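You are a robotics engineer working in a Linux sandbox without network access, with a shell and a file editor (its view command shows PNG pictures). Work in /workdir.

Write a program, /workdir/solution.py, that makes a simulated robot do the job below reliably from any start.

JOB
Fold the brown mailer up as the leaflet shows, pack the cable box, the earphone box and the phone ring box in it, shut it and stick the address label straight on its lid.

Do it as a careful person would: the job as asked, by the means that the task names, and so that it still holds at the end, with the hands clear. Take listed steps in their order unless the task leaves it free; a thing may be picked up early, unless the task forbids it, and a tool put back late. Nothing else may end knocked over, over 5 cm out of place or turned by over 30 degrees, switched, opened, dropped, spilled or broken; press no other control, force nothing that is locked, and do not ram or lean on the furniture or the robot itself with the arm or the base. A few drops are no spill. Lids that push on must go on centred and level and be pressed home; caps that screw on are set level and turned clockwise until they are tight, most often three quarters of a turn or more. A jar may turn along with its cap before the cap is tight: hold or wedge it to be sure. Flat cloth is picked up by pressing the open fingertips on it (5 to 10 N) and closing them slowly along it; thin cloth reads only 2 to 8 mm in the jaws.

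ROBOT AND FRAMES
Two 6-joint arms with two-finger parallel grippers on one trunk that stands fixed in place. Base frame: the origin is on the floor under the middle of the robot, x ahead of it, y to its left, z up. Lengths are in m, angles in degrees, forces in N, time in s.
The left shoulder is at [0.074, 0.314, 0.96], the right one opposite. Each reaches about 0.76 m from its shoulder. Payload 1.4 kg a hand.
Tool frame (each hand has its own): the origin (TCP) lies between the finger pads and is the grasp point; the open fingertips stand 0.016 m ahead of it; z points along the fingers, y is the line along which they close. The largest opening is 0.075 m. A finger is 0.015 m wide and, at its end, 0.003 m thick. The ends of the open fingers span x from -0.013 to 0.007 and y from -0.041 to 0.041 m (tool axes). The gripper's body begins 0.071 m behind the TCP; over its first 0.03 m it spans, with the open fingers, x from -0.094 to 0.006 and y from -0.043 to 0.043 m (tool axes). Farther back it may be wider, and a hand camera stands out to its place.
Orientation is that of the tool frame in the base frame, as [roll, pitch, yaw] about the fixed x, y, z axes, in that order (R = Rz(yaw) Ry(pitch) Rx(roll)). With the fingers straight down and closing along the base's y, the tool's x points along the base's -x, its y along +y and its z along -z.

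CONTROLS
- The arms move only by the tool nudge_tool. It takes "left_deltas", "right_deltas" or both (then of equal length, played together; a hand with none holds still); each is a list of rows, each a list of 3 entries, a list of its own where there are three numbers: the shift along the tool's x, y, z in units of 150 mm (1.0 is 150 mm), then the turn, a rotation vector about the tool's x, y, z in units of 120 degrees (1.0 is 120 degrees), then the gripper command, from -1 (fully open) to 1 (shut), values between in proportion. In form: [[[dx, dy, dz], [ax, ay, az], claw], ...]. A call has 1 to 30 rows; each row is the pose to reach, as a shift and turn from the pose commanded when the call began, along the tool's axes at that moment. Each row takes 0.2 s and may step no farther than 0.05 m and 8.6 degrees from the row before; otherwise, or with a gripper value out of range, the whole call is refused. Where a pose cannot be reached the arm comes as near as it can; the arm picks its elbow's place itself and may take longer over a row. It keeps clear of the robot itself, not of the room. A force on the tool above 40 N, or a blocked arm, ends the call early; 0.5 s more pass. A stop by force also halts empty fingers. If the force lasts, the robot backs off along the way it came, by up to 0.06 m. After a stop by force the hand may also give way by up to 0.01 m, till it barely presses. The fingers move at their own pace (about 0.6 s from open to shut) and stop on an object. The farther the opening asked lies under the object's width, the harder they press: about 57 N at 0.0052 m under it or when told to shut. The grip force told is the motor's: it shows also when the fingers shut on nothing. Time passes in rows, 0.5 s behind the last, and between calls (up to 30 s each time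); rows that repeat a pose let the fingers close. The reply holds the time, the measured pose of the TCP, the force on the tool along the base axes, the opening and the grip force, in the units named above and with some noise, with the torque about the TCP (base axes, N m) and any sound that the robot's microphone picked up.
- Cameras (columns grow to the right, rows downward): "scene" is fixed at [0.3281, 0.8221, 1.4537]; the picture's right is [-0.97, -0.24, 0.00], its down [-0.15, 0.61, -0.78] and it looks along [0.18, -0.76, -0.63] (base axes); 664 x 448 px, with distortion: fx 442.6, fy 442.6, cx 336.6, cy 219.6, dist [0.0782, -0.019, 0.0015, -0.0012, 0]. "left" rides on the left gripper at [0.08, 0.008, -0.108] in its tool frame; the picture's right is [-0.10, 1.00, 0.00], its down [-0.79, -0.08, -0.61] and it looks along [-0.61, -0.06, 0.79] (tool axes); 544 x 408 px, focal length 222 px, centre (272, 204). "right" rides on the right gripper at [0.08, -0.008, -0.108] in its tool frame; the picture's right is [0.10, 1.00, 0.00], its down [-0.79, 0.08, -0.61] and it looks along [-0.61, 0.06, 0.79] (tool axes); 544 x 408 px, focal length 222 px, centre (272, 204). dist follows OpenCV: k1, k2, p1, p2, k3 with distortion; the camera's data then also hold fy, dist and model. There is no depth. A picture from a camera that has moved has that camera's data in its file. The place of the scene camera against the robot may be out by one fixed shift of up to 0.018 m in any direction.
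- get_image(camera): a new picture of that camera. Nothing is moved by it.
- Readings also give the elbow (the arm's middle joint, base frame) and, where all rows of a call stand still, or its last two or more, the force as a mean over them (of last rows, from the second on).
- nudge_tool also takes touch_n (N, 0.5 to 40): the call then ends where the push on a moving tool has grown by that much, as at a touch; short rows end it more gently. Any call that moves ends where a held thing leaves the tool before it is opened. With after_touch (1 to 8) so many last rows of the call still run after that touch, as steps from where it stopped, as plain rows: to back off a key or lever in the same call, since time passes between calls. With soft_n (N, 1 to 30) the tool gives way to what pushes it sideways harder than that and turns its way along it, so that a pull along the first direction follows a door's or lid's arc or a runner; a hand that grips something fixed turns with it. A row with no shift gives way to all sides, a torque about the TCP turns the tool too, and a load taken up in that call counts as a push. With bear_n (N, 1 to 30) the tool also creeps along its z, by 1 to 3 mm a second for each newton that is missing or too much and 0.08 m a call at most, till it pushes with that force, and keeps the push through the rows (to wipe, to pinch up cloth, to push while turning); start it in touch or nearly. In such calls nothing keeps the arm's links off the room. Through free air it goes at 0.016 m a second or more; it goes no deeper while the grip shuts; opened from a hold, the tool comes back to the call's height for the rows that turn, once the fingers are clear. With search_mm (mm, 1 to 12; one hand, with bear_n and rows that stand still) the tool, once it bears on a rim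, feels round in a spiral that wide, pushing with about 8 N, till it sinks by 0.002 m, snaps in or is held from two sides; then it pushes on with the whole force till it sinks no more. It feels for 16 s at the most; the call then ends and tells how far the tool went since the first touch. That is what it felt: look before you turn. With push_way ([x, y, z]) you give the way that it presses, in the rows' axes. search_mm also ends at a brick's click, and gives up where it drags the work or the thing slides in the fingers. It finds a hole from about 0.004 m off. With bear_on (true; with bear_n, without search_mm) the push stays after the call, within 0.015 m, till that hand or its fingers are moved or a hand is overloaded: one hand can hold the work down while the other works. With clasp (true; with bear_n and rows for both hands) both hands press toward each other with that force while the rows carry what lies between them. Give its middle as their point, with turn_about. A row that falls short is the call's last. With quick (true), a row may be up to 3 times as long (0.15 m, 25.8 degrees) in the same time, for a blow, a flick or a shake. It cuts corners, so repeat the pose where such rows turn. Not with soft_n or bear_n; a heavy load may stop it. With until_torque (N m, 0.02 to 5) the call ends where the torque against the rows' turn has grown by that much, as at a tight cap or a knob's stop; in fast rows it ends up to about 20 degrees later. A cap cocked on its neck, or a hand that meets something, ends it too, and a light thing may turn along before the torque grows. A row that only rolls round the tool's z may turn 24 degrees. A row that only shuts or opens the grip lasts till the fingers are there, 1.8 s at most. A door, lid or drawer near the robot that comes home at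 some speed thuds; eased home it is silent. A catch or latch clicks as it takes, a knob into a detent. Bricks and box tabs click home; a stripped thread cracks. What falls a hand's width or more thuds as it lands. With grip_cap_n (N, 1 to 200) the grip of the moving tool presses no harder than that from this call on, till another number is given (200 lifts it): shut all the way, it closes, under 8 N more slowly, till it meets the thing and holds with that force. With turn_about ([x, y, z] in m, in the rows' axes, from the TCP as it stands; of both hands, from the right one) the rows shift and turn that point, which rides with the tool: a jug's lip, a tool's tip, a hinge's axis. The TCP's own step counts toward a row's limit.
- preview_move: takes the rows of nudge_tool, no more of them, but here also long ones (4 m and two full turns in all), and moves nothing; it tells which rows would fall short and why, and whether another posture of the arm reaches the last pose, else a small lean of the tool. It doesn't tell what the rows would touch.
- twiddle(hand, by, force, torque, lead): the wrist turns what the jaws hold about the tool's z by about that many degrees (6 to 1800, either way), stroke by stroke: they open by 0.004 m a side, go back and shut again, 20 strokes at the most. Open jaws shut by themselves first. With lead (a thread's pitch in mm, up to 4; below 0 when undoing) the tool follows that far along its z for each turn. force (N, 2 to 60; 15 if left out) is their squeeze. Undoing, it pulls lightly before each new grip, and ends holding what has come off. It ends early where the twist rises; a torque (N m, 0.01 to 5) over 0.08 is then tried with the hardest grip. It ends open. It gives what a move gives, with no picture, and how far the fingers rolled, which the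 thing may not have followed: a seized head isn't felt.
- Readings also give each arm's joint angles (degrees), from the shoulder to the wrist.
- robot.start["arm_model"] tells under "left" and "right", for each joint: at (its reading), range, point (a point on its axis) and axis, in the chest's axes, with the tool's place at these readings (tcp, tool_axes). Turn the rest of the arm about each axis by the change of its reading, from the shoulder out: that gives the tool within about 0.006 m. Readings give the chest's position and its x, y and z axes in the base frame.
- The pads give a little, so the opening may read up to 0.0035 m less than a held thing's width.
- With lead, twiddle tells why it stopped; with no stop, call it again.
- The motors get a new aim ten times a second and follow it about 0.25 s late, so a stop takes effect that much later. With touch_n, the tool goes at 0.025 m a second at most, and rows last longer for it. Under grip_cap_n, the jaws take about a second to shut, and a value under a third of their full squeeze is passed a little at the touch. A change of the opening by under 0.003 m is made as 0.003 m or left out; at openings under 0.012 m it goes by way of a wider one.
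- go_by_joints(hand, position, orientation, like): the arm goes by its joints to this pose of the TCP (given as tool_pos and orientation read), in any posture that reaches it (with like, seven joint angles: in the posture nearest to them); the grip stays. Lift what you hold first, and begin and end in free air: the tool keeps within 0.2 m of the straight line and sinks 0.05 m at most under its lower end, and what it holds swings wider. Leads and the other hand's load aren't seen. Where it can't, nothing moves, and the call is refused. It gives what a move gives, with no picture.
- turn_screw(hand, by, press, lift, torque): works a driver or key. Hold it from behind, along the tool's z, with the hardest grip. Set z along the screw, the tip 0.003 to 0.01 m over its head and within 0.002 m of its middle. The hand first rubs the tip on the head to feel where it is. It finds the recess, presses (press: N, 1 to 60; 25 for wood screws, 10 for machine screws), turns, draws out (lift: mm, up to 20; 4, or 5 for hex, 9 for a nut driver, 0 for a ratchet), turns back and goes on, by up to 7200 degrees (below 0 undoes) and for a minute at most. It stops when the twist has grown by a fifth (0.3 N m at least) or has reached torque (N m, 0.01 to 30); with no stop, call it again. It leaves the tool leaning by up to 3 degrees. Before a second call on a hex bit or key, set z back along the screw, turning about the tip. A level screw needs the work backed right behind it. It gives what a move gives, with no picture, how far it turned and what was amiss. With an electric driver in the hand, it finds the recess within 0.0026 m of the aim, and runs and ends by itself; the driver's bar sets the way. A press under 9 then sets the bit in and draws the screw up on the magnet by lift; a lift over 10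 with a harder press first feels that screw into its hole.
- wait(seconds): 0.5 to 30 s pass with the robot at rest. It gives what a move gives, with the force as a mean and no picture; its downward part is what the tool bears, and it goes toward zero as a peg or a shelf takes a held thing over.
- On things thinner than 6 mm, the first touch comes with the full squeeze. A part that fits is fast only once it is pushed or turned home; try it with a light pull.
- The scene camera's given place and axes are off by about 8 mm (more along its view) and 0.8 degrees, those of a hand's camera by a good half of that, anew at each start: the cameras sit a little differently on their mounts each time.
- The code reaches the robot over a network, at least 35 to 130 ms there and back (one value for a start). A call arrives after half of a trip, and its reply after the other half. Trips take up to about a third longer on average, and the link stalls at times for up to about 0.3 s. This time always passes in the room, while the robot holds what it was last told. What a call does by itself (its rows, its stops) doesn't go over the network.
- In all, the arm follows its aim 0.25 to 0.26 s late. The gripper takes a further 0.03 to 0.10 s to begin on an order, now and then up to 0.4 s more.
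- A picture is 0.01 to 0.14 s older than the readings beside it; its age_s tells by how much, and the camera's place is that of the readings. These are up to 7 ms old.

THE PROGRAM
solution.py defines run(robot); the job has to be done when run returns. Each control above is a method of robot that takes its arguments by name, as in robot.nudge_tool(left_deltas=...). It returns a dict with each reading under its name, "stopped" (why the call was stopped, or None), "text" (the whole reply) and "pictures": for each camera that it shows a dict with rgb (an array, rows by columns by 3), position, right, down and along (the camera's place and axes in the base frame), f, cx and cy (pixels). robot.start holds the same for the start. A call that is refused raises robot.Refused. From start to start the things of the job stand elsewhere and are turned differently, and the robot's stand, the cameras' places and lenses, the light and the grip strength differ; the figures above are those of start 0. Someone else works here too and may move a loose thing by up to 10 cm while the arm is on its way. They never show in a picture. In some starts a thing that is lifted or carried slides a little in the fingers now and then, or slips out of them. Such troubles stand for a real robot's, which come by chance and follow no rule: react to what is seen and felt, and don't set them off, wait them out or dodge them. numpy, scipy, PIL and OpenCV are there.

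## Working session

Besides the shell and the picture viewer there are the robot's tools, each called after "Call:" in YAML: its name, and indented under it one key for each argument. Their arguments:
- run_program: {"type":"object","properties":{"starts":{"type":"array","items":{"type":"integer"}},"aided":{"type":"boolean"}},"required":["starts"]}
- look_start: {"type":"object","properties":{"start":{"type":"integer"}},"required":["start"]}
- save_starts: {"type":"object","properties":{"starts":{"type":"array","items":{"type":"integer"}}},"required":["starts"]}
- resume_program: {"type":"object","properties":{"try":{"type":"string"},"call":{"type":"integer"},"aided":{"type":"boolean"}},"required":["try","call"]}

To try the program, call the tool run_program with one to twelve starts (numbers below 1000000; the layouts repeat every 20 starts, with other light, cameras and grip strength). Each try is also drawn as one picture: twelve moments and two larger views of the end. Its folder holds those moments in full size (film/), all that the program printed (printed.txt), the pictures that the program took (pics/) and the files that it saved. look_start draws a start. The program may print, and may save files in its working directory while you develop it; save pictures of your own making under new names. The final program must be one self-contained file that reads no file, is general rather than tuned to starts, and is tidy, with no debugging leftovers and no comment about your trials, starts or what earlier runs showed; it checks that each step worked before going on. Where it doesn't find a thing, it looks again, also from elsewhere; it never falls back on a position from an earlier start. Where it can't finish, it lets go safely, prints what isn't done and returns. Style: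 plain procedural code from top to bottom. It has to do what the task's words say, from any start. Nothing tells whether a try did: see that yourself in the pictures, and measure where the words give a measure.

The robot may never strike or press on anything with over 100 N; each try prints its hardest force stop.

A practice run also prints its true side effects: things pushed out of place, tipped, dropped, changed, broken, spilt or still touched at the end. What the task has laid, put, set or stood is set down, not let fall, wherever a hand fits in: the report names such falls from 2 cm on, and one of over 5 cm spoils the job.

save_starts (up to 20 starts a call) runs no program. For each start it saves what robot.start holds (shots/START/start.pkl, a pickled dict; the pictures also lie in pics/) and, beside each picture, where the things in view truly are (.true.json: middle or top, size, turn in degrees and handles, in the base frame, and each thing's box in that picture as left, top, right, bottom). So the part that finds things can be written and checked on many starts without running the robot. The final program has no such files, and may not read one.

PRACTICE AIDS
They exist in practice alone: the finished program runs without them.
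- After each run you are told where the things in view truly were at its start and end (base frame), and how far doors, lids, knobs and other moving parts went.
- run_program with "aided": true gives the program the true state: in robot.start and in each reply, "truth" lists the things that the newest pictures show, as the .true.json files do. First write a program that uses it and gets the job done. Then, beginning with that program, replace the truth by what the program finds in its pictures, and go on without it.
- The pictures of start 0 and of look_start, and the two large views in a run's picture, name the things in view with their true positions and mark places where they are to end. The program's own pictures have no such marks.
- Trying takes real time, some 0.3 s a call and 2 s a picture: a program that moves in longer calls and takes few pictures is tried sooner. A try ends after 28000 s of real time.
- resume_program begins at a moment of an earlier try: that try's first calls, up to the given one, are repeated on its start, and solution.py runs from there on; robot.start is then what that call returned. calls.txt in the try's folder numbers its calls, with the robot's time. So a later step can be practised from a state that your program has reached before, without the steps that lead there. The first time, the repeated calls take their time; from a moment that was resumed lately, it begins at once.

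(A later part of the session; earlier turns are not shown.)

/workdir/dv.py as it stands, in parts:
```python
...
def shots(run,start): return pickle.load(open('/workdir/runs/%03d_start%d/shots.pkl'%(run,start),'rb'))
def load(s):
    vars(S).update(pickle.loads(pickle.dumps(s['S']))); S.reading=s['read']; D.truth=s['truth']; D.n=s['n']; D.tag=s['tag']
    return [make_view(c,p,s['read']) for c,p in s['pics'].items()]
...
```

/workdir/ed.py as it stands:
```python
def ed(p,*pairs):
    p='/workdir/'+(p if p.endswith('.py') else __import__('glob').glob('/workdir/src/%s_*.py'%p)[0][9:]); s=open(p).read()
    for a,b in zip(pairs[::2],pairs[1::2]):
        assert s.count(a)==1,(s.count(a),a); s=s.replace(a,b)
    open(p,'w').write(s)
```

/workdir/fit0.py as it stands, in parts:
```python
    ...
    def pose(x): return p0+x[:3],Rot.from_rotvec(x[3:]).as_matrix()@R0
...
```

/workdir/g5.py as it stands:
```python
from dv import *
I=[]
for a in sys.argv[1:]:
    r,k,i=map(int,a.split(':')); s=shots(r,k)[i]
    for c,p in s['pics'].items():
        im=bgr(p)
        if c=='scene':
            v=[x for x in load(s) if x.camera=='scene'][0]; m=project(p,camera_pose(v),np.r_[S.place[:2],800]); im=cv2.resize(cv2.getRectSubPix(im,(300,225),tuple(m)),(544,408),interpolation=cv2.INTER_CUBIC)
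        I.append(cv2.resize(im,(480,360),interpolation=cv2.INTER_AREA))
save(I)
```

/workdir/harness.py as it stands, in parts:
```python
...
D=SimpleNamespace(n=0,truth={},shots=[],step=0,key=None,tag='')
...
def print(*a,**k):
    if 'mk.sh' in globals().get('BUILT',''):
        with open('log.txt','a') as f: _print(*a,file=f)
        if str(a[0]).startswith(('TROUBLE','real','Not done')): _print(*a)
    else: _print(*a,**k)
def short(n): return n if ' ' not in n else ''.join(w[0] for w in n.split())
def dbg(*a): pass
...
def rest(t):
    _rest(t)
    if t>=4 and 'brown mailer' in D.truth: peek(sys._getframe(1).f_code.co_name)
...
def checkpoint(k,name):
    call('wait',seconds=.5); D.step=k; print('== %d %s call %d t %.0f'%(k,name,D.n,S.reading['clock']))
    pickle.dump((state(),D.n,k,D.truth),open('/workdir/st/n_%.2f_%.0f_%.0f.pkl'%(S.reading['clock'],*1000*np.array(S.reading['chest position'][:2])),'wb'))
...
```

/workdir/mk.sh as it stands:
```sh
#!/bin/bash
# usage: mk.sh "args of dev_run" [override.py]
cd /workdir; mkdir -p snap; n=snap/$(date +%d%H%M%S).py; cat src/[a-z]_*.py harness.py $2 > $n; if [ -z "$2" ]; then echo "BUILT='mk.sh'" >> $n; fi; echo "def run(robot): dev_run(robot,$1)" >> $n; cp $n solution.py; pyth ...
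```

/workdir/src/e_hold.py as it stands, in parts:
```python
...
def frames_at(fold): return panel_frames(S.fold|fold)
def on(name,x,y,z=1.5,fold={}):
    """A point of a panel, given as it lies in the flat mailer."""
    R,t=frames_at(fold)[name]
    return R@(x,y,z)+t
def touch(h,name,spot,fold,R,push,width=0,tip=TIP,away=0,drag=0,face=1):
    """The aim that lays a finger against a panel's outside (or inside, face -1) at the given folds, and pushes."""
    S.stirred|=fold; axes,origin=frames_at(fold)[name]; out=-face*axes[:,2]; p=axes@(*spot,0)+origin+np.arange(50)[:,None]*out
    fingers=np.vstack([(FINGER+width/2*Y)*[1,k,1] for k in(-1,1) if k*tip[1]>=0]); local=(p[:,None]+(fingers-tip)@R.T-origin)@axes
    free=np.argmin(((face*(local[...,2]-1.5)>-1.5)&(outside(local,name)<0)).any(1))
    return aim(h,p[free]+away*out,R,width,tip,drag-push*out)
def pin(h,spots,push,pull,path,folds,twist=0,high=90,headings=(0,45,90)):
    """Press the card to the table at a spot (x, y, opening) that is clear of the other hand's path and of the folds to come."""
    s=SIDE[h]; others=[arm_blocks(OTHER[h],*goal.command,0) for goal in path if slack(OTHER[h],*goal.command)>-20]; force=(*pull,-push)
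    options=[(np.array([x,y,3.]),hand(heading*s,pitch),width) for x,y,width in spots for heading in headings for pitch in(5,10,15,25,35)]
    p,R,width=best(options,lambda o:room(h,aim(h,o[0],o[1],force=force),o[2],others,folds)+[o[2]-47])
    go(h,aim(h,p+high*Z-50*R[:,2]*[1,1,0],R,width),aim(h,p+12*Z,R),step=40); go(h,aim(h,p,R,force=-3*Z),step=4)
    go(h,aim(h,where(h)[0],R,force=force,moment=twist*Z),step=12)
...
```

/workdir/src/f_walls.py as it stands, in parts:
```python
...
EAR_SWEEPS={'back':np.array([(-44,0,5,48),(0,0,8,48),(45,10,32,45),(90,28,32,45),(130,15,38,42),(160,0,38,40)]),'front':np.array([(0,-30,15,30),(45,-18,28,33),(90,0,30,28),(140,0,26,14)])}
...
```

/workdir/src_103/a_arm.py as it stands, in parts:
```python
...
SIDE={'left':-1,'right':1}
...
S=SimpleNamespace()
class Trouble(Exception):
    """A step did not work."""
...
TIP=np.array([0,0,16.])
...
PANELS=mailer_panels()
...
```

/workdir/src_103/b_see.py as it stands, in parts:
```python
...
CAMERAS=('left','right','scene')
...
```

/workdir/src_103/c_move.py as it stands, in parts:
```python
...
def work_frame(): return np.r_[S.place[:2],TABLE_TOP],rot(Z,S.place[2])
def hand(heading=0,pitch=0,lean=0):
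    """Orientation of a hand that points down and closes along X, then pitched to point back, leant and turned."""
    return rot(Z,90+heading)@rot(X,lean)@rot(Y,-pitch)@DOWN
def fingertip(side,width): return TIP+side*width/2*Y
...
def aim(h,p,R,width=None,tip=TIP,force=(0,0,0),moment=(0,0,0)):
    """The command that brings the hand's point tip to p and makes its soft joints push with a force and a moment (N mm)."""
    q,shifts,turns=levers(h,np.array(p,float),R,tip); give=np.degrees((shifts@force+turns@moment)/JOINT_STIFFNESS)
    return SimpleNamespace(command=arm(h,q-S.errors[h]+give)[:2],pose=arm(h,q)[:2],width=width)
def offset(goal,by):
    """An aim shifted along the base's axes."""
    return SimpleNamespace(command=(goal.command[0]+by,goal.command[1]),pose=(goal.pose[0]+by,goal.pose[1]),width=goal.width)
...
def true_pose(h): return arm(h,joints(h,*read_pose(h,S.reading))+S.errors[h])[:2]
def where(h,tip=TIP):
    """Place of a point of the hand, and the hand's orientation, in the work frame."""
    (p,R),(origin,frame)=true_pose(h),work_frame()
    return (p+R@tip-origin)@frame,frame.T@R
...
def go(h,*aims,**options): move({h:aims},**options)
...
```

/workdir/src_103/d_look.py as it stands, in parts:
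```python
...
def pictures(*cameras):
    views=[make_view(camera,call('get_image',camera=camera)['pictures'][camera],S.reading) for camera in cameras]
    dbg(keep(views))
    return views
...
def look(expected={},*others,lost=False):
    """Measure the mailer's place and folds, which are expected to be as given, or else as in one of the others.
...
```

```bash
cd /workdir && python3 - <<'E'
from ed import ed
ed('f','''    firm=[(20,20,0),(20,36,0),(0,34,0),(0,30,6),(0,22,18),(0,15,27)]
    for width,z,push in light+3*firm:''','''    firm=[(20,20,0),(20,36,0),(0,34,0),(0,30,6),(0,24,16),(0,18,24),(0,18,0)]
    for width,z,push in light+2*firm:''')
E
python3 g5.py 103:209:35 103:209:36 103:209:37 103:209:39; grep -n "fold_ear:" runs/103_start209/trace.txt | head -24 | cut -c1-200
```

```text
105:280 fold_ear:770 l [-198   61   90] F[ 1 -4 -1] w0.0 r [ 35 -54  44] F[ 1 -2  4] w2.6
106:285 fold_ear:771 l [-90  92  19] F[0 0 1] w0.0 r [ 40 -60  45] F[ 1 -1  4] w2.6
107:287 fold_ear:772 l [-67  48  27] F[ 0 -3  1] w0.0 r [ 40 -60  45] F[0 0 2] w2.6
108:288 fold_ear:772 l [-67  50  28] F[ 0 -3  0] w0.0 r [ 40 -60  45] F[0 0 2] w2.6
109:291 fold_ear:773 l [-114   15   10] F[0 0 1] w0.0 r [ 40 -60  45] F[ 1 -1  3] w2.6
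110:293 fold_ear:773 l [-166   -8   74] F[-1  1  0] w0.0 r [ 40 -60  45] F[1 0 5] w2.6
111:298 fold_ear:770 l [-205  -63   98] F[ 1 -1 -2] w0.0 r [ 41 -60  45] F[ 1 -1  4] w2.6
112:303 fold_ear:771 l [-123  -98   20] F[0 0 1] w0.0 r [ 40 -60  45] F[0 0 4] w2.6
113:305 fold_ear:772 l [-89 -56  18] F[-5  0  3] w0.0 r [ 40 -60  45] F[ 2 -1  5] w2.6
114:306 fold_ear:772 l [-89 -57  18] F[-4  1  4] w0.0 r [ 40 -60  45] F[ 1 -1  6] w2.6
115:309 fold_ear:773 l [-107  -39   23] F[0 1 0] w0.0 r [ 40 -60  45] F[1 1 4] w2.6
116:311 fold_ear:773 l [-158  -61   85] F[ 1  1 -1] w0.0 r [ 40 -60  45] F[1 0 5] w2.6
117:316 fold_ear:770 l [-196  -44  100] F[ 0 -1  1] w0.0 r [ 40 -60  45] F[2 0 4] w2.6
118:321 fold_ear:771 l [-127  -54   26] F[0 0 1] w0.0 r [ 41 -60  44] F[1 0 4] w2.6
119:323 fold_ear:772 l [-90 -59  17] F[-4  1  3] w0.0 r [ 41 -60  44] F[ 3 -2  7] w2.6
120:324 fold_ear:772 l [-90 -59  17] F[-4  1  3] w0.0 r [ 41 -60  44] F[2 0 5] w2.6
121:327 fold_ear:773 l [-108  -39   23] F[ 0  0 -1] w0.0 r [ 41 -60  44] F[2 0 4] w2.6
122:329 fold_ear:773 l [-160  -61   85] F[ 0  1 -1] w0.0 r [ 41 -60  44] F[1 0 5] w2.6
131:357 fold_ear:770 l [-199  -41  101] F[1 1 1] w0.0 r [ 39 -58  41] F[ 1 -1  0] w2.6
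132:362 fold_ear:771 l [-126  -53   27] F[-1  1  1] w0.0 r [ 39 -59  41] F[1 0 2] w2.6
133:364 fold_ear:772 l [-90 -56  17] F[-4  2  3] w0.0 r [ 40 -59  41] F[1 0 4] w2.6
134:365 fold_ear:772 l [-90 -57  17] F[-4  2  3] w0.0 r [ 40 -59  41] F[2 0 4] w2.6
135:368 fold_ear:773 l [-107  -40   22] F[-1 -2  0] w0.0 r [ 40 -59  41] F[1 0 3] w2.6
136:370 fold_ear:773 l [-157  -62   85] F[ 0 -1  0] w0.0 r [ 40 -59  41] F[2 0 3] w2.6
```

View /workdir/v/a.png

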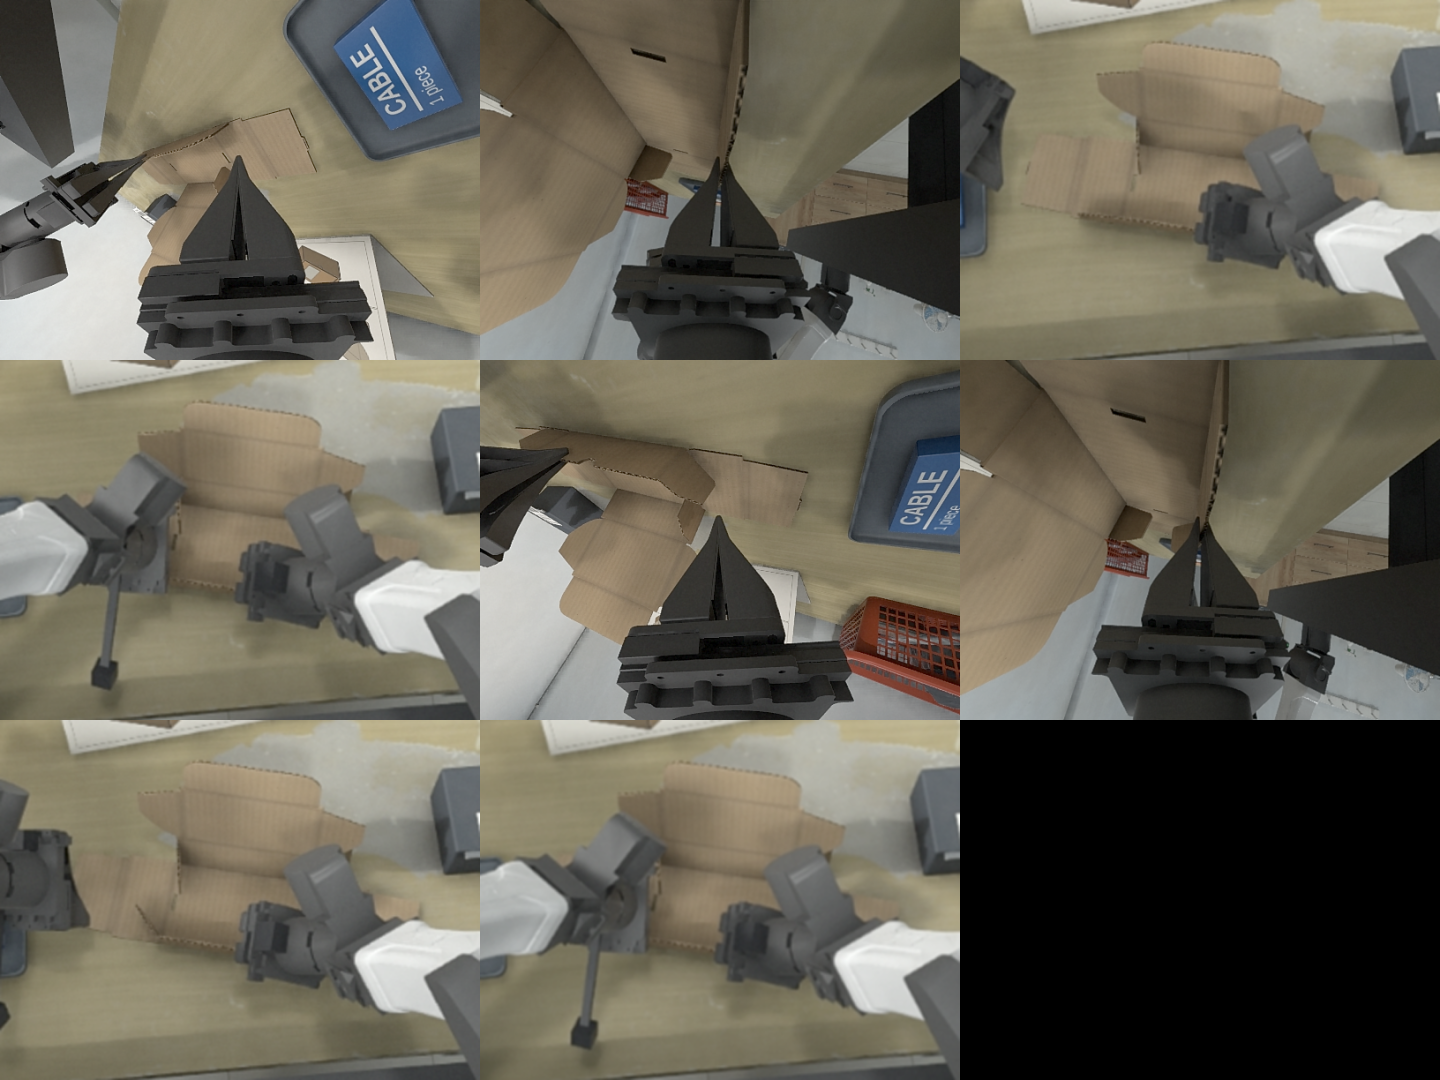

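```bash
cd /workdir && cat > x1.py <<'E'
def pk(tag,name,goal,h,cams=('scene',)):
    pictures(*cams); T=D.truth; o,f=work_frame()
    print('   pk',tag,*['%s=%.0f'%(short(k),T[k]['now']) for k in (name,'front') if k in T and T[k]['t']>D.n-len(cams)],'at',where(h)[0].round(),'aim',((goal.pose[0]+goal.pose[1]@TIP-o)@f).round(),'cmd',((goal.command[0]-goal.pose[0])@f).round(),'F',(np.array(S.reading[h+'_ft_force'])@f).round(), ((np.array(T[name]['pivot'])*1000-o)@f).round() if name in T else '')
_fe=fold_ear
def fold_ear(h,end):
    if end=='back': _fe(h,end); checkpoint(8,'back done'); return
    s=SIDE[h]; name='%s %s ear'%(h,end); sweep=EAR_SWEEPS[end]; spot=(114*s,75 if end=='back' else -81)
    def R(a):
        heading,pitch,lean=[np.interp(a,sweep[:,0],column) for column in sweep.T[1:]]
        return hand(-heading*s,pitch,lean*s)
    def ear(a,push,away=0): return touch(h,name,spot,{name:a},R(a),push,away=away)
    go(h,aim(h,on(name,*spot)+[85*s,0,70],R(S.fold[name]),0),step=25); look(); angle=S.fold[name]
    start=ear(angle,0,12); go(h,offset(start,35*Z),start,step=25); angles=[*np.linspace(angle+10,166,12)]
    for a in angles:
        g=ear(a,np.interp(a,(90,160),(2,4))); go(h,g,step=12); pk('%d'%a,name,g,h,CAMERAS if 85<a<110 else ('scene',))
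    raise Trouble('end')
STEPS=[(globals()[f.__name__],*a) for f,*a in STEPS]
E
./mk.sh -1,False x1.py; grep -n "JOINT_STIFFNESS=" src/*.py | cut -c1-200
```

```text
src/a_arm.py:30:JOINT_STIFFNESS=np.array([80,80,80,10,10,10.])*1000
```

Call:
resume_program:
  try: "103_start209"
  call: 267
  aided: true

```text
start 209: the program ran to its end; ended at 382 s after 89 calls; force stops 1, the hardest at 40 N; side effects: none; picture: runs/110_start209/film.png
truly, at the start (base frame, m): brown mailer middle [0.324, -0.079, 0.751], turned -93.0 degrees; cable box middle [0.395, 0.192, 0.762], turned -175.0 degrees; brown mailer inside top [0.328, -0.079, 0.753], turned -93.0 degrees; earphone box middle [0.392, 0.27, 0.762], turned 177.0 degrees; phone ring box middle [0.39, 0.348, 0.762], turned -172.0 degrees; address label middle [0.411, -0.415, 0.825], turned -90.0 degrees; brown mailer right outer wall middle [0.317, -0.196, 0.751], turned to -0.0 degrees (shut 90.0, open 0.0); picking tray middle [0.392, 0.27, 0.757], turned -178.0 degrees; brown mailer front wall middle [0.244, -0.074, 0.751], turned to 0.0 degrees (shut 90.0, open 0.0); brown mailer back wall middle [0.404, -0.084, 0.751], turned to -0.0 degrees (shut 90.0, open 0.0); brown mailer left inner wall middle [0.334, 0.102, 0.751], turned to -0.0 degrees (shut 90.0, open 0.0); brown mailer right front ear middle [0.239, -0.182, 0.751], turned to -0.0 degrees (shut 90.0, open 0.0); brown mailer right back ear middle [0.397, -0.191, 0.751], turned to 0.0 degrees (shut 90.0, open 0.0); brown mailer right wall top middle [0.315, -0.229, 0.751], turned to -0.0 degrees (shut 90.0, open 0.0); brown mailer left wall top middle [0.332, 0.071, 0.751], turned to -0.0 degrees (shut 90.0, open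 0.0); brown mailer right inner wall middle [0.313, -0.26, 0.751], turned to -0.0 degrees (shut 90.0, open 0.0)
truly, at the end (base frame, m): brown mailer middle [0.387, -0.138, 0.751], turned -103.0 degrees; cable box middle [0.395, 0.194, 0.762], turned -176.0 degrees; brown mailer inside top [0.391, -0.139, 0.753], turned -103.0 degrees; earphone box middle [0.393, 0.272, 0.762], turned 176.0 degrees; phone ring box middle [0.391, 0.35, 0.762], turned -173.0 degrees; address label middle [0.411, -0.415, 0.825], turned -90.0 degrees; brown mailer right lid wing middle [0.431, -0.249, 0.859], turned to 0.1 degrees (shut 90.0, open 0.0); brown mailer right front ear middle [0.298, -0.228, 0.775], turned to 0.0 degrees (shut 90.0, open 0.0); brown mailer tuck flap middle [0.463, -0.156, 0.933], turned to 0.9 degrees (shut 90.0, open 0.0); brown mailer right inner wall middle [0.346, -0.315, 0.752], turned to 0.3 degrees (shut 90.0, open 0.0); brown mailer right wall top middle [0.353, -0.284, 0.752], turned to 0.3 degrees (shut 90.0, open 0.0); brown mailer right outer wall middle [0.36, -0.253, 0.752], turned to 0.4 degrees (shut 90.0, open 0.0); brown mailer lid middle [0.453, -0.153, 0.858], turned to 0.4 degrees (shut 90.0, open 0.0); brown mailer right back ear middle [0.433, -0.253, 0.776], turned to -43.0 degrees (shut 90.0, open 0.0); picking tray middle [0.393, 0.273, 0.757], turned -179.0 degrees; label feeder middle [0.455, -0.415, 0.787], turned -90.0 degrees
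truly, parts that move: brown mailer right outer wall turns from 90 (shut) to 0 (open) degrees: -0 at the start, -0 to 0.9 on the way, 0.4 at the end; brown mailer front wall turns from 90 (shut) to 0 (open) degrees: 0 at the start, -1 to 98.5 on the way, 57.2 at the end; brown mailer back wall turns from 90 (shut) to 0 (open) degrees: -0 at the start, -0 to 161.9 on the way, 81.1 at the end; brown mailer left inner wall turns from 90 (shut) to 0 (open) degrees: -0 at the start, -0 to 0.2 on the way, -0 at the end; brown mailer right front ear turns from 90 (shut) to 0 (open) degrees: -0 at the start, -0 to -0 on the way, 0 at the end; brown mailer right back ear turns from 90 (shut) to 0 (open) degrees: 0 at the start, -76.6 to 0.9 on the way, -43 at the end; brown mailer right wall top turns from 90 (shut) to 0 (open) degrees: -0 at the start, -0.1 to 0.4 on the way, 0.3 at the end; brown mailer left wall top turns from 90 (shut) to 0 (open) degrees: -0 at the start, -0.2 to 0.3 on the way, -0 at the end
resumed /workdir/st/n_311.70_-0_0.pkl
== 8 fold_ears left call 268 t 313
  0 take_wall 191/2 [ 368 -109 -104] e [-8 -4 -1] front=50(+1) 
  1 fold_ear 153/3 [ 374 -106 -104] e [-8 -4 -1] front=80(+1) back=95(-1) lbe=-44(-1) 
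   peek 2 fold_ear [ 375 -107 -104] z752 tilt 0 back=79 lbe=172
  3 fold_ear 139/2 [ 375 -107 -104] e [-8 -3 -1] back=81(-1) lbe=103(+1) rbe=-43(+1) 
== 8 back done call 298 t 350
   pk 9 lfe=11 front=80 at [-124.  -71.   24.] aim [-117.  -71.   28.] cmd [-0. 22.  7.] F [-1. -2. -0.] [-90. -51.  31.]
   pk 23 lfe=21 front=80 at [-121.  -61.   27.] aim [-116.  -55.   31.] cmd [ 0. 21. 10.] F [ 0. -2. -1.] [-90. -50.  31.]
   pk 37 lfe=31 front=80 at [-116.  -52.   28.] aim [-113.  -45.   33.] cmd [ 1. 18. 11.] F [-1. -0.  0.] [-90. -50.  31.]
   pk 51 lfe=42 front=80 at [-109.  -44.   29.] aim [-106.  -36.   34.] cmd [ 3. 15. 12.] F [-0. -0.  0.] [-90. -50.  31.]
   pk 66 lfe=51 front=80 at [-104.  -39.   28.] aim [-99. -31.  35.] cmd [ 5. 11. 12.] F [-0.  1. -0.] [-90. -50.  31.]
   pk 80 lfe=56 front=80 at [-101.  -38.   26.] aim [-94. -29.  35.] cmd [ 6.  7. 10.] F [-2.  0. -1.] [-90. -50.  31.]
   pk 94 lfe=62 front=80 at [-97. -39.  23.] aim [-89. -27.  35.] cmd [8. 4. 9.] F [-2.  1. -0.] [-90. -50.  31.]
   pk 108 lfe=71 front=80 at [-92. -42.  24.] aim [-83. -27.  35.] cmd [ 9. -1.  6.] F [-3. -1. -0.] [-90. -50.  31.]
   pk 123 lfe=82 front=80 at [-88. -43.  24.] aim [-76. -28.  35.] cmd [10. -6.  3.] F [-2. -0.  2.] [-90. -50.  31.]
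   pk 137 lfe=81 front=80 at [-88. -47.  21.] aim [-72. -28.  35.] cmd [  8. -13.  -1.] F [-4. -1.  0.] [-90. -50.  31.]
   pk 151 lfe=81 front=80 at [-88. -51.  20.] aim [-66. -31.  35.] cmd [  4. -20.  -6.] F [-5. -0.  1.] [-90. -50.  31.]
   pk 166 lfe=81 front=80 at [-89. -59.  16.] aim [-60. -36.  34.] cmd [ -2. -25. -10.] F [-2.  2.  2.] [-90. -50.  31.]
TROUBLE 8 end ['fold_ears', 'fold_ear']
   sync [ 5.  4. -8.] [ 2. -2. -2.]
real 210 s, began 22:58:43
```

```bash
cd /workdir && python3 - <<'E'
from ed import ed
ed('f','''start,step=25); angles=[*np.linspace(angle+10,166,12)]+[130,100,80,100,120,135,150,166]*(end=='front')
    go(h,*[ear(a,np.interp(a,(90,160),(2,4))) for a in angles],step=12); rest(10)
''','''start,step=25); trim=np.zeros(3)
    for a in[*np.arange(angle+10,166,14),166,166]:
        goal=ear(a,np.interp(a,(90,160),(2,4))); go(h,offset(goal,trim),step=12); across=work_frame()[1]@frames_at({name:a})[name][0][:,2]
        trim+=.6*(goal.pose[0]-true_pose(h)[0]); trim=np.clip(trim-(trim@across)*across,-20,20)
        dbg(ear_note(h,name,a,goal,trim))
    rest(10)
''','''def fold_ear(h,end):
''','''def fold_ear(h,end):
    """Sweep an ear far inward with one finger, which is steered so that it does not slide toward the hinge."""
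''')
E
cat >> harness.py <<'E'
def ear_note(*a): pass
E
cat > x1.py <<'E'
def ear_note(h,name,a,goal,trim):
    pictures('scene'); T=D.truth; o,f=work_frame()
    print('   pk %d'%a,*['%s=%.0f'%(short(k),T[k]['now']) for k in (name,'front','back') if k in T and T[k]['t']==D.n],'at',where(h)[0].round(),'miss',((goal.pose[0]-true_pose(h)[0])@f).round(),'trim',(trim@f).round())
STEPS=[(globals()[f.__name__],*a) for f,*a in STEPS]
E
./mk.sh -1,False x1.py
```

```text
(no output)
```

Call:
resume_program:
  try: "103_start209"
  call: 267
  aided: true

```text
start 209: the program ran to its end; ended at 404 s after 138 calls; force stops 0; side effects: ob box front is still touched; picture: runs/111_start209/film.png
truly, at the start (base frame, m): brown mailer middle [0.324, -0.079, 0.751], turned -93.0 degrees; cable box middle [0.395, 0.192, 0.762], turned -175.0 degrees; brown mailer inside top [0.328, -0.079, 0.753], turned -93.0 degrees; earphone box middle [0.392, 0.27, 0.762], turned 177.0 degrees; phone ring box middle [0.39, 0.348, 0.762], turned -172.0 degrees; address label middle [0.411, -0.415, 0.825], turned -90.0 degrees; brown mailer right outer wall middle [0.317, -0.196, 0.751], turned to -0.0 degrees (shut 90.0, open 0.0); picking tray middle [0.392, 0.27, 0.757], turned -178.0 degrees; brown mailer front wall middle [0.244, -0.074, 0.751], turned to 0.0 degrees (shut 90.0, open 0.0); brown mailer back wall middle [0.404, -0.084, 0.751], turned to -0.0 degrees (shut 90.0, open 0.0); brown mailer left inner wall middle [0.334, 0.102, 0.751], turned to -0.0 degrees (shut 90.0, open 0.0); brown mailer right front ear middle [0.239, -0.182, 0.751], turned to -0.0 degrees (shut 90.0, open 0.0); brown mailer right back ear middle [0.397, -0.191, 0.751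], turned to 0.0 degrees (shut 90.0, open 0.0); brown mailer right wall top middle [0.315, -0.229, 0.751], turned to -0.0 degrees (shut 90.0, open 0.0); brown mailer left wall top middle [0.332, 0.071, 0.751], turned to -0.0 degrees (shut 90.0, open 0.0); brown mailer right inner wall middle [0.313, -0.26, 0.751], turned to -0.0 degrees (shut 90.0, open 0.0)
truly, at the end (base frame, m): brown mailer middle [0.375, -0.107, 0.751], turned -104.0 degrees; cable box middle [0.395, 0.194, 0.762], turned -176.0 degrees; brown mailer inside top [0.379, -0.108, 0.753], turned -104.0 degrees; earphone box middle [0.393, 0.272, 0.762], turned 176.0 degrees; address label middle [0.411, -0.415, 0.825], turned -90.0 degrees; brown mailer front wall middle [0.32, -0.094, 0.78], turned to 79.8 degrees (shut 90.0, open 0.0); brown mailer right front ear middle [0.295, -0.198, 0.779], turned to 0.0 degrees (shut 90.0, open 0.0); brown mailer right outer wall middle [0.347, -0.221, 0.752], turned to 0.7 degrees (shut 90.0, open 0.0); brown mailer left front ear middle [0.36, -0.021, 0.783], turned to 103.4 degrees (shut 90.0, open 0.0); brown mailer left wall top middle [0.411, 0.038, 0.752], turned to 0.0 degrees (shut 90.0, open 0.0); brown mailer left inner wall middle [0.419, 0.069, 0.752], turned to -0.0 degrees (shut 90.0, open 0.0); brown mailer left outer wall middle [0.403, 0.007, 0.752], turned to 0.1 degrees (shut 90.0, open 0.0); brown mailer right wall top middle [0.339, -0.253, 0.752], turned to 0.3 degrees (shut 90.0, open 0.0); brown mailer back wall middle [0.43, -0.12, 0.78], turned to 80.6 degrees (shut 90.0, open 0.0); brown mailer right back ear middle [0.42, -0.223, 0.776], turned to -42.1 degrees (shut 90.0, open 0.0); brown mailer left back ear middle [0.428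, -0.038, 0.782], turned to 103.3 degrees (shut 90.0, open 0.0)
truly, parts that move: brown mailer right outer wall turns from 90 (shut) to 0 (open) degrees: -0 at the start, -0 to 0.8 on the way, 0.7 at the end; brown mailer front wall turns from 90 (shut) to 0 (open) degrees: 0 at the start, 0 to 80.4 on the way, 79.8 at the end; brown mailer back wall turns from 90 (shut) to 0 (open) degrees: -0 at the start, -0 to 99.2 on the way, 80.6 at the end; brown mailer left inner wall turns from 90 (shut) to 0 (open) degrees: -0 at the start, -0 to -0 on the way, -0 at the end; brown mailer right front ear turns from 90 (shut) to 0 (open) degrees: -0 at the start, -0 to -0 on the way, 0 at the end; brown mailer right back ear turns from 90 (shut) to 0 (open) degrees: 0 at the start, -43.8 to 0 on the way, -42.1 at the end; brown mailer right wall top turns from 90 (shut) to 0 (open) degrees: -0 at the start, -0 to 0.4 on the way, 0.3 at the end; brown mailer left wall top turns from 90 (shut) to 0 (open) degrees: -0 at the start, -0.1 to -0 on the way, 0 at the end
 [-103.   27.   24.] miss [-4.  1. -1.] trim [ 7. 13. 13.]
   pk 77 lbe=69 front=80 back=93 at [-100.   25.   24.] miss [-1. -2. -1.] trim [ 3. 13. 13.]
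   pk 91 lbe=76 front=80 back=92 at [-97.  25.  23.] miss [ 4. -4. -1.] trim [-0. 10. 12.]
   pk 105 lbe=81 front=80 back=90 at [-94.  25.  25.] miss [ 8. -5. -3.] trim [-2.  5. 11.]
   pk 119 lbe=98 front=80 back=86 at [-85.  26.  30.] miss [ 9. -4. -7.] trim [-1.  1.  6.]
   pk 133 lbe=119 front=80 back=84 at [-76.  30.  31.] miss [ 8. -3. -7.] trim [ 3. -3.  2.]
   pk 147 lbe=142 front=80 back=80 at [-66.  35.  31.] miss [ 3. -2. -7.] trim [ 5. -3. -2.]
   pk 161 lbe=170 front=80 back=80 at [-61.  45.  29.] miss [ 2. -6. -5.] trim [ 8. -2. -4.]
   pk 166 lbe=172 front=80 back=79 at [-60.  47.  25.] miss [ 2. -6. -0.] trim [10. -2. -4.]
   pk 166 lbe=172 front=80 back=79 at [-60.  47.  23.] miss [ 2. -6.  1.] trim [12. -3. -3.]
   peek 19 fold_ear [ 376 -107 -104] z752 tilt 0 back=79 lbe=172
  20 fold_ear 138/2 [ 376 -107 -104] e [-8 -3 -1] back=80(-1) lbe=103(+1) rbe=-42(-0) 
   pk 10 lfe=15 front=80 back=80 at [-123.  -67.   25.] miss [6. 0. 3.] trim [ 4. -1.  2.]
   pk 24 lfe=23 front=80 back=80 at [-119.  -59.   27.] miss [3. 4. 4.] trim [ 4. -2.  3.]
   pk 38 lfe=32 front=80 back=80 at [-115.  -52.   29.] miss [2. 8. 3.] trim [ 1. -2.  5.]
   pk 52 lfe=39 front=80 back=80 at [-110.  -47.   30.] miss [ 4. 11.  4.] trim [-1.  1.  6.]
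   pk 66 lfe=48 front=80 back=80 at [-105.  -42.   30.] miss [ 6. 10.  4.] trim [-3.  5.  8.]
   pk 80 lfe=55 front=80 back=80 at [-102.  -38.   30.] miss [8. 9. 4.] trim [-2. 10. 10.]
   pk 94 lfe=65 front=80 back=80 at [-98. -36.  30.] miss [8. 8. 5.] trim [ 1. 14. 13.]
   pk 108 lfe=81 front=80 back=80 at [-90. -33.  33.] miss [7. 5. 2.] trim [ 6. 17. 14.]
   pk 122 lfe=111 front=80 back=80 at [-81. -32.  33.] miss [3. 4. 1.] trim [12. 17. 14.]
   pk 136 lfe=142 front=80 back=80 at [-72. -32.  33.] miss [-1.  4.  1.] trim [17. 14. 14.]
   pk 150 lfe=172 front=80 back=80 at [-61. -40.  32.] miss [-6.  9.  2.] trim [18.  9. 14.]
   pk 164 lfe=172 front=80 back=80 at [-60. -40.  33.] miss [-2.  5.  1.] trim [19.  4. 13.]
   pk 166 lfe=172 front=80 back=80 at [-60. -40.  33.] miss [-2.  5.  1.] trim [19.  3. 13.]
   pk 166 lfe=172 front=80 back=80 at [-60. -40.  32.] miss [-2.  5.  1.] trim [19.  3. 13.]
   peek 36 fold_ear [ 375 -107 -104] z751 tilt 0 lfe=172
  37 fold_ear 187/2 [ 375 -107 -104] e [-8 -4  0] lfe=103(+2) 
== 9 end call 405 t 404
real 288 s, began 23:03:56
```

```bash
cd /workdir && grep -n "push_flap\|pin:" runs/103_start209/trace.txt | sed -n 4,14p | cut -c1-160; echo; for f in runs/10[13]_start*/trace.txt; do echo -n "${f:5:12} "; grep "push_flap" $f | sed -n 3,4p | sed 's/.* l \(\[[^]]*\]\) F\(\[[^]]*\]\).*/\1\2/' | tr '\n' ' '; echo; done; grep -l "force on the tool passed" runs/09*/log.txt runs/10*/log.txt | while read f; do echo $f; grep -B1 "stop.*force on the tool passed" $f | cut -c1-110; done
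```

```text
33:94 unpin:578 l [-94  28  78] F[ 0  1 -1] w75.0 r [ 75 191 101] F[0 0 0] w59.5
36:102 push_flap:706 l [-96  24  75] F[0 0 0] w75.0 r [ 99 227  76] F[1 0 0] w0.0
37:104 pin:575 l [-65 -15  18] F[-1 -1  1] w56.0 r [ 99 227  76] F[-1  0  0] w0.0
38:106 pin:575 l [-69 -18   6] F[-2 -2  6] w55.8 r [ 99 227  76] F[1 0 0] w0.0
39:108 pin:576 l [-74 -22   1] F[ 0 -2 21] w55.8 r [ 99 227  76] F[ 0 -1  1] w0.0
40:110 push_flap:708 l [-76 -21   1] F[ 1 -1 21] w55.8 r [ 57 231   4] F[4 2 0] w0.0
41:112 push_flap:708 l [-76 -21   2] F[ 0 -2 21] w55.8 r [ 49  84 169] F[ 1  0 -2] w0.0
42:113 push_flap:708 l [-64 -15  10] F[1 0 0] w56.0 r [ 50  87 167] F[1 1 0] w0.0
64:178 pin:575 l [-187   -1   13] F[0 1 1] w74.4 r [257 -50 234] F[0 0 0] w0.0
65:180 pin:575 l [-189   -2    6] F[-1 -4 10] w74.1 r [257 -49 234] F[0 0 0] w0.0
66:182 pin:576 l [-195   -7    2] F[ 5  1 17] w74.2 r [257 -49 234] F[1 0 1] w0.0

101_start22/ [-76 -20   4][ 0  0 21] [-76 -20   3][ 0  0 20] 
101_start24/ [-76 -19   3][-1 -2 23] [-76 -19   3][-1  0 23] 
101_start25/ [-72 -20   4][ 0 -1 22] [-63 -14  10][ 1 -1  0] 
101_start27/ [-74 -20   3][ 1  0 18] [-74 -20   3][ 0  0 22] 
101_start29/ [-76 -20   3][-1 -1 20] [-76 -20   2][ 0 -1 21] 
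101_start31/ [-71 -19   3][ 1  0 17] [-71 -19   3][ 1  0 20] 
101_start32/ [-74 -24   3][ 1 -1 20] [-74 -24   3][ 1 -1 20] 
101_start33/ [-75 -20   4][-1 -2 22] [-75 -20   3][ 0  0 23] 
101_start34/ [-69 -16   2][ 1  0 20] [-69 -16   2][ 2  0 20] 
101_start36/ [-72 -21   3][ 1 -1 19] [-72 -21   3][ 1 -1 21] 
101_start37/ [-74 -19   3][ 0 -3 21] [-74 -19   3][ 0  0 23] 
101_start39/ [-74 -22   2][ 1  0 21] [-75 -22   2][ 1  0 21] 
103_start103 [-75 -20   3][ 0  0 22] [-75 -20   3][ 0 -1 22] 
103_start114 [-68 -15   2][ 0 -1 17] [-69 -16   1][ 0  1 20] 
103_start200 [-71 -21   3][ 0 -1 20] [-71 -21   3][ 0  0 21] 
103_start202 [-74 -20   4][-1 -1 21] [-74 -20   3][ 0 -1 21] 
103_start207 [-74 -21   3][ 0  0 20] [-74 -21   3][-1  0 21] 
103_start209 [-76 -21   2][ 0 -2 21] [-64 -15  10][1 0 0] 
103_start211 [-71 -18   4][-1 -1 20] [-72 -18   4][ 0 -1 21] 
103_start212 [-74 -23   4][ 1 -1 21] [-73 -23   3][ 1 -1 21] 
103_start213 [-75 -20   4][ 0  0 20] [-75 -20   3][ 0  0 22] 
103_start215 [-71 -26   1][ 1  1 20] [-71 -26   1][ 1  0 20] 
103_start216 [-73 -26   2][ 0  1 20] [-73 -25   2][ 0  0 17] 
103_start219 [-72 -21   3][ 0  0 20] [-72 -20   3][ 0  1 20] 
runs/093_start25/log.txt
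== 4 push_flap call 132 t 114
   stop stopped (left hand): the force on the tool passed its limit at 40 N (t
runs/093_start27/log.txt
== 4 push_flap call 102 t 89
   stop stopped (left hand): the force on the tool passed its limit at 40 N (t
runs/101_start25/log.txt
== 4 push_flap call 118 t 100
   stop stopped (left hand): the force on the tool passed its limit at 40 N (t
push_flap, try 1: a hand gave way: stopped (left hand): the force on the tool passed its limit at 40 N (the re
runs/103_start209/log.txt
== 4 push_flap call 100 t 85
   stop stopped (left hand): the force on the tool passed its limit at 40 N (t
push_flap, try 1: a hand gave way: stopped (left hand): the force on the tool passed its limit at 40 N (the re
```

```bash
cd /workdir && sed -n 111,114p runs/103_start209/calls.txt; sed -n 129,132p runs/101_start25/calls.txt; grep -n -B2 -A1 wait runs/093_start25/calls.txt | sed -n 22,36p; python3 - <<'E'
from dv import *
for r,k in((103,209),(101,25),(103,207),(103,103),(101,24)):
    sh=shots(r,k)
    for s in sh:
        if 'snag' in s['tag'] or 'push_flap' in s['tag'] and s['tag'].startswith('peek'):
            load(s); p,R=where('left'); print(r,k,s['tag'],p.round(),[where('left',fingertip(a,56))[0].round() for a in(-1,1)],R[:,2].round(2),s['read']['left_joint angles']); break
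for n in('base','left outer'): print(n,np.array(PANELS[n][3]).tolist() if n in PANELS else '')
E
```

```text
111 97.9 s preview_move
112 101.0 s nudge_tool
113 103.8 s wait
114 103.9 s get_image
129 111.8 s preview_move
130 114.8 s nudge_tool
131 118.2 s wait
132 118.2 s get_image
122-122 106.2 s get_image
--
130-130 112.3 s get_image
131-131 112.5 s get_image
132:132 114.1 s wait
133-133 114.2 s preview_move
--
143-143 126.3 s preview_move
144-144 129.3 s nudge_tool
145:145 130.6 s wait
146-146 130.7 s get_image
--
152-152 136.1 s get_image
153-153 136.2 s get_image
154:154 139.1 s wait
103 209 peek<snag [-64. -15.  10.] [array([-63., -43.,  10.]), array([-64.,  13.,  10.])] [ 0.6  0.  -0.8] [43.5, 30.3, 0.0, 121.7, 0.0, 63.6, -44.1]
101 25 peek<snag [-63. -14.  10.] [array([-63., -42.,  10.]), array([-63.,  14.,  11.])] [ 0.6  0.  -0.8] [32.9, 24.1, 0.0, 130.8, 4.1, 60.2, -55.8]
103 207 peek<rest<push_flap [-74. -21.   3.] [array([-73., -49.,   3.]), array([-74.,   7.,   2.])] [ 0.6 -0.  -0.8] [26.9, 20.8, 0.0, 138.6, 5.0, 59.7, -54.1]
103 103 peek<rest<push_flap [-75. -20.   3.] [array([-74., -48.,   3.]), array([-76.,   8.,   2.])] [ 0.6 -0.  -0.8] [34.2, 26.1, 0.0, 129.9, 5.4, 63.5, -47.6]
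101 24 peek<rest<push_flap [-76. -19.   3.] [array([-75., -47.,   3.]), array([-76.,   9.,   2.])] [ 0.5  0.  -0.8] [44.3, 24.1, 0.0, 133.4, 2.5, 63.7, -46.3]
base [[88.3, -51.5], [88.3, 51.5], [-88.3, 51.5], [-88.3, -51.5]]
left outer [[-88.3, -53.2], [-146.4, -53.2], [-146.4, 53.2], [-88.3, 53.2]]
```

```bash
cd /workdir && python3 - <<'E'
from ed import ed
ed('f',"pin('left',[(-65,y,56) for y in(0,-15)],22","pin('left',[(-58,y,56) for y in(0,-5)],21")
E
cat rr.sh; cat sm.sh; timeout 560 ./rr.sh 3-13 2>&1 | cut -c1-220 | tail -45
```

```text
#!/bin/bash
cd /workdir; export OMP_NUM_THREADS=1 OPENBLAS_NUM_THREADS=1
python3 reh.py $1 0 1 2 3 4 5 6 7 8 9 $2 $3 > r1.txt & python3 reh.py $1 10 11 12 13 14 15 16 17 18 19 $2 $3 > r2.txt; wait; cat r1.txt r2.txt | cut -c1-200 | grep -v "^   .*: $"
#!/bin/bash
# summary of a batch
for d in runs/$1_start*; do echo -n "${d#runs/}: "; grep -hE "try [0-9]|label off|put back|did not get|edged|stop .*limit|tilt [0-9]+$" $d/log.txt | sed -E 's/ +/ /g' | cut -c1-${2:-90} | tr '\n' ';' | cut -c1-${3:-600}; echo; done | grep .
Traceback (most recent call last):
  File "/workdir/reh.py", line 69, in <module>
    if k not in 'vw': rehearse(int(k),a,b)
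                      ~~~~~~~~^^^^^^^^^^^^
  File "/workdir/reh.py", line 59, in rehearse
    step(*a)
    ~~~~^^^^
  File "/workdir/src/f_walls.py", line 183, in fold_ears
    if S.fold[name]<80: fold_ear(h,end)
                        ~~~~~~~~^^^^^^^
  File "/workdir/src/f_walls.py", line 174, in fold_ear
    dbg(ear_note(h,name,a,goal,trim))
        ^^^^^^^^
NameError: name 'ear_note' is not defined
Traceback (most recent call last):
  File "/workdir/reh.py", line 69, in <module>
    if k not in 'vw': rehearse(int(k),a,b)
                      ~~~~~~~~^^^^^^^^^^^^
  File "/workdir/reh.py", line 59, in rehearse
    step(*a)
    ~~~~^^^^
  File "/workdir/src/f_walls.py", line 183, in fold_ears
    if S.fold[name]<80: fold_ear(h,end)
                        ~~~~~~~~^^^^^^^
  File "/workdir/src/f_walls.py", line 174, in fold_ear
    dbg(ear_note(h,name,a,goal,trim))
        ^^^^^^^^
NameError: name 'ear_note' is not defined
```

```bash
cd /workdir && cat build.py; grep -n "ITEMS = " -A22 snap/final_a.py | head -50
```

```text
import ast,glob,io,re,sys,tokenize,textwrap
W=120
src=''.join(open(f).read() for f in sorted(glob.glob('/workdir/src/[a-z]_*.py')))
class Clean(ast.NodeTransformer):
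    def visit_Expr(self,n):
        v=n.value
        if isinstance(v,ast.Call) and getattr(v.func,'id','')=='dbg': return None
        if isinstance(v,ast.Constant) and isinstance(v.value,str) and v.value.startswith('#'): return ast.Expr(ast.Name(v.value))
        return n
tree=Clean().visit(ast.parse(src))
P=ast._Precedence
class U(ast._Unparser):
    def visit_Assign(self,n): self.set_precedence(P.TUPLE,n.value); super().visit_Assign(n)
    def visit_Return(self,n):
        if n.value: self.set_precedence(P.TUPLE,n.value)
        super().visit_Return(n)
    def visit_BoolOp(self,n):
        op=self.boolops[n.op.__class__.__name__]; pr=self.boolop_precedence[op]
        with self.require_parens(pr,n):
            for k,v in enumerate(n.values):
                if k: self.write(' %s '%op)
                self.set_precedence(P.NOT,v); self.traverse(v)
    def visit_Call(self,n):
        if len(n.args)==1 and not n.keywords and isinstance(n.args[0],ast.GeneratorExp):
            self.set_precedence(P.ATOM,n.func); self.traverse(n.func); self.traverse(n.args[0])
        else: super().visit_Call(n)
def breaks(text):
    """(position, depth, rank, position of the enclosing bracket) of the places where a line may be broken"""
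    out,stack,prev=[],[],None
    for t in tokenize.generate_tokens(io.StringIO(text).readline):
        if t.type in(tokenize.NEWLINE,tokenize.ENDMARKER): break
        s,c=t.string,t.start[1]; rank=None
        if prev is not None:
            spaced=text[c-1]==' ' and text[t.end[1]:t.end[1]+1]==' '
            if t.type==tokenize.NAME and s=='for': rank=0
            elif t.type==tokenize.NAME and s in('if','else'): rank=1.5
            elif prev.string==',' and text[c-1]==' ' and not(stack and stack[-1][1]): rank=1
            elif s in('or','and') and t.type==tokenize.NAME: rank=2+(s=='and')/2
            elif spaced and s in('+','-','|','&','%'): rank=3
            elif spaced and s in('*','@','/','<','>'): rank=4
        if rank is not None: out.append((c,len(stack),rank,stack[-1][0] if stack else -1))
        if t.type==tokenize.NAME and s in('for','lambda') and stack: stack[-1][1]=True
        if s in('in',':') and stack: stack[-1][1]=False
        if t.type==tokenize.OP and s in '([{': stack.append([c,False])
        elif t.type==tokenize.OP and s in ')]}': stack.pop()
        prev=t
    return out
def layout(text,indent):
    """cheapest way to break a line; continuation lines are aligned with their bracket, or hang after it"""
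    B=[b for b in breaks(text) if b[1]>0]; opens=sorted({b[3] for b in B}); best=[None]
    cands=sorted([(c,7*d+r,o,False) for c,d,r,o in B]+[(o+1,7*next(b[1] for b in B if b[3]==o)+6,o,True) for o in opens])
    from functools import lru_cache
    @lru_cache(None)
    def go(pos,col,cols):
        if col+len(text)-pos<=W: return 0,(' '*col+text[pos:],)
        found=(1e9,(' '*col+text[pos:],)); known=dict(cols)
        for c,cost,o,hang in cands:
            if c<=pos: continue
            piece=text[pos:c].rstrip()
            if col+len(piece)>W: break
            new={k:v for k,v in known.items() if any(x[0]>=c and x[2]==k for x in cands)}
            for k in opens:
                if pos<=k<c and any(x[0]>=c and x[2]==k for x in cands): new[k]=col+k-pos+1
            if hang: new[o]=col+4+4*(pos==0 and text.endswith(':'))
            nxt=new[o]+4*(new[o]==indent+4 and text.endswith(':'))
            more,rest=go(c,nxt,tuple(sorted(new.items())))
            total=more+14+cost+max(nxt-indent-30,0)/4+(W-col-len(piece))/40
            if total<found[0]: found=total,(' '*col+piece,)+rest
        return found
    return go(0,indent,())
def wrap(line):
    if len(line)<=W: return [line]
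    text=line.lstrip(); indent=len(line)-len(text)
    if text.startswith('#'): return textwrap.wrap(text[2:],W,initial_indent=' '*indent+'# ',subsequent_indent=' '*indent+'# ')
    if text.startswith('"""'):
        body=text[3:-3]; return textwrap.wrap('"""'+body,W,initial_indent=' '*indent,subsequent_indent=' '*indent)+[' '*indent+'"""']
    options=[layout(text,indent)]
    m=re.match(r'(return |(?:el)?if |for .+? in |[\w, \.\[\]\'\*\(\)]+? [+|]?= )(.*?)(:?)$',text)
    if m:
        c,l=layout('%s(%s)%s'%m.groups(),indent); options.append((c-1,l))
    cost,lines=min(options)
    if cost>=1e9: print('long:',text[:100])
    return list(lines)
out=[]; last=None
for n in tree.body:
    text=U().visit(ast.Module([n],[])) if n is tree.body[0] else U().visit(n)
    kind='head' if text.startswith('##') else 'note' if text.startswith('#') else 'def' if isinstance(n,(ast.FunctionDef,ast.ClassDef)) else 'import' if isinstance(n,(ast.Import,ast.ImportFrom)) else 'other'
    if kind=='head': text=('# ---- %s '%text[3:]).ljust(W,'-')
    gap=0 if last in(None,'note') else 2 if 'def' in(kind,last) or kind=='head' else 1 if last=='head' or kind=='note' or(last=='import' and kind!='import') or text=='import cv2' else 0
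    out+=['']*gap; inside=False
    for line in text.strip('\n').split('\n'):
        quotes=line.count('"""')
        out+=[line] if inside or quotes==1 else wrap(line)
        inside^=quotes==1
    last=kind
code='\n'.join(out)+'\n'
code=re.sub(r'(:\n)\n( +def )',r'\1\2',code)
class NoNotes(ast.NodeTransformer):
    def visit_Expr(self,n): return None if isinstance(n.value,ast.Name) or isinstance(n.value,ast.Constant) else n
assert ast.dump(NoNotes().visit(ast.parse(code)))==ast.dump(NoNotes().visit(tree)),'changed'
# blank line after a nested function
lines=code.split('\n'); ends={n.end_lineno for f in ast.parse(code).body for n in ast.walk(f) if isinstance(n,ast.FunctionDef) and n is not f}
code='\n'.join(l+'\n'*(i+1 in ends and bool(lines[i+1].strip())) for i,l in enumerate(lines))
open(sys.argv[1] if len(sys.argv)>1 else '/workdir/solution.py','w').write(code)
t=ast.parse(code); used={n.id for n in ast.walk(t) if isinstance(n,ast.Name) and isinstance(n.ctx,ast.Load)}
top={n.name for n in t.body if hasattr(n,'name')}|{x.id for n in t.body if isinstance(n,ast.Assign) for x in ast.walk(n) if isinstance(x,ast.Name) and isinstance(x.ctx,ast.Store)}|{(a.asname or a.name) for n in t.body if isinstance(n,(ast.Import,ast.ImportFrom)) for a in n.names}
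print('unused',top-used-{'run'},'lines',code.count('\n'),'longest',max(map(len,code.split('\n'))))
import builtins
for f in t.body:
    if isinstance(f,ast.FunctionDef):
        N=[n for n in ast.walk(f) if isinstance(n,ast.Name)]; stored={n.id for n in N if not isinstance(n.ctx,ast.Load)}|{n.arg for n in ast.walk(f) if isinstance(n,ast.arg)}|{n.name for n in ast.walk(f) if isinstance(n,(ast.FunctionDef,ast.ExceptHandler)) and n is not f and n.name}; loaded={n.id for n in N if isinstance(n.ctx,ast.Load)}
        if stored-loaded-{'_'}: print(f.name,'unused',stored-loaded-{'_'})
        if loaded-stored-top-set(dir(builtins)): print(f.name,'UNDEFINED',loaded-stored-top-set(dir(builtins)))
1634:ITEMS = {'cable box': (blue_mask, (80, 40, 16), False, 0, (-38, 8), 34), 'earphone box': (white_mask, (
1635-    62, 42, 17), True, 7, (23, 28), 42), 'phone ring box': (orange_mask, (50, 40, 16), True, 3, (23, -11), 24)}
1636-
1637-
1638-def ready_box():
1639-    """Stand the box where it can be packed, far enough from the tray for the hand to work there."""
1640-
1641-    def hardest():
1642-        return [('left', aim('left', (23, y, 8), hand(0, pitch), width)) for y, pitch, width in (
1643-            (-14, 28, 56), (12, 42, 68))] + [('left', wall_grip('left', 50, back)) for back in (0, 75)]
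1644-
1645-    centres, axes, halves = S.obstacles['tray']
1646-    shift_box(clear_place((385, 400), range(-80, 80, 10), (-90, -100, -110), {}, hardest,
1647-                          (centres, axes, halves + [70, 70, 250])))
1648-
1649-
1650-def pick(name):
1651-    """Take a box with the left hand; returns its middle and its axes in the tool frame."""
1652-    h = 'left'
1653-    mask, size, ends, ahead, _, wanted = ITEMS[name]
1654-    width = size[not ends]
1655-    card = mailer_points()
1656-    found = locate(name, h, lambda views: find_block(views, mask, size, 4, range(190, 700, 9), range(0, 620, 9),
```

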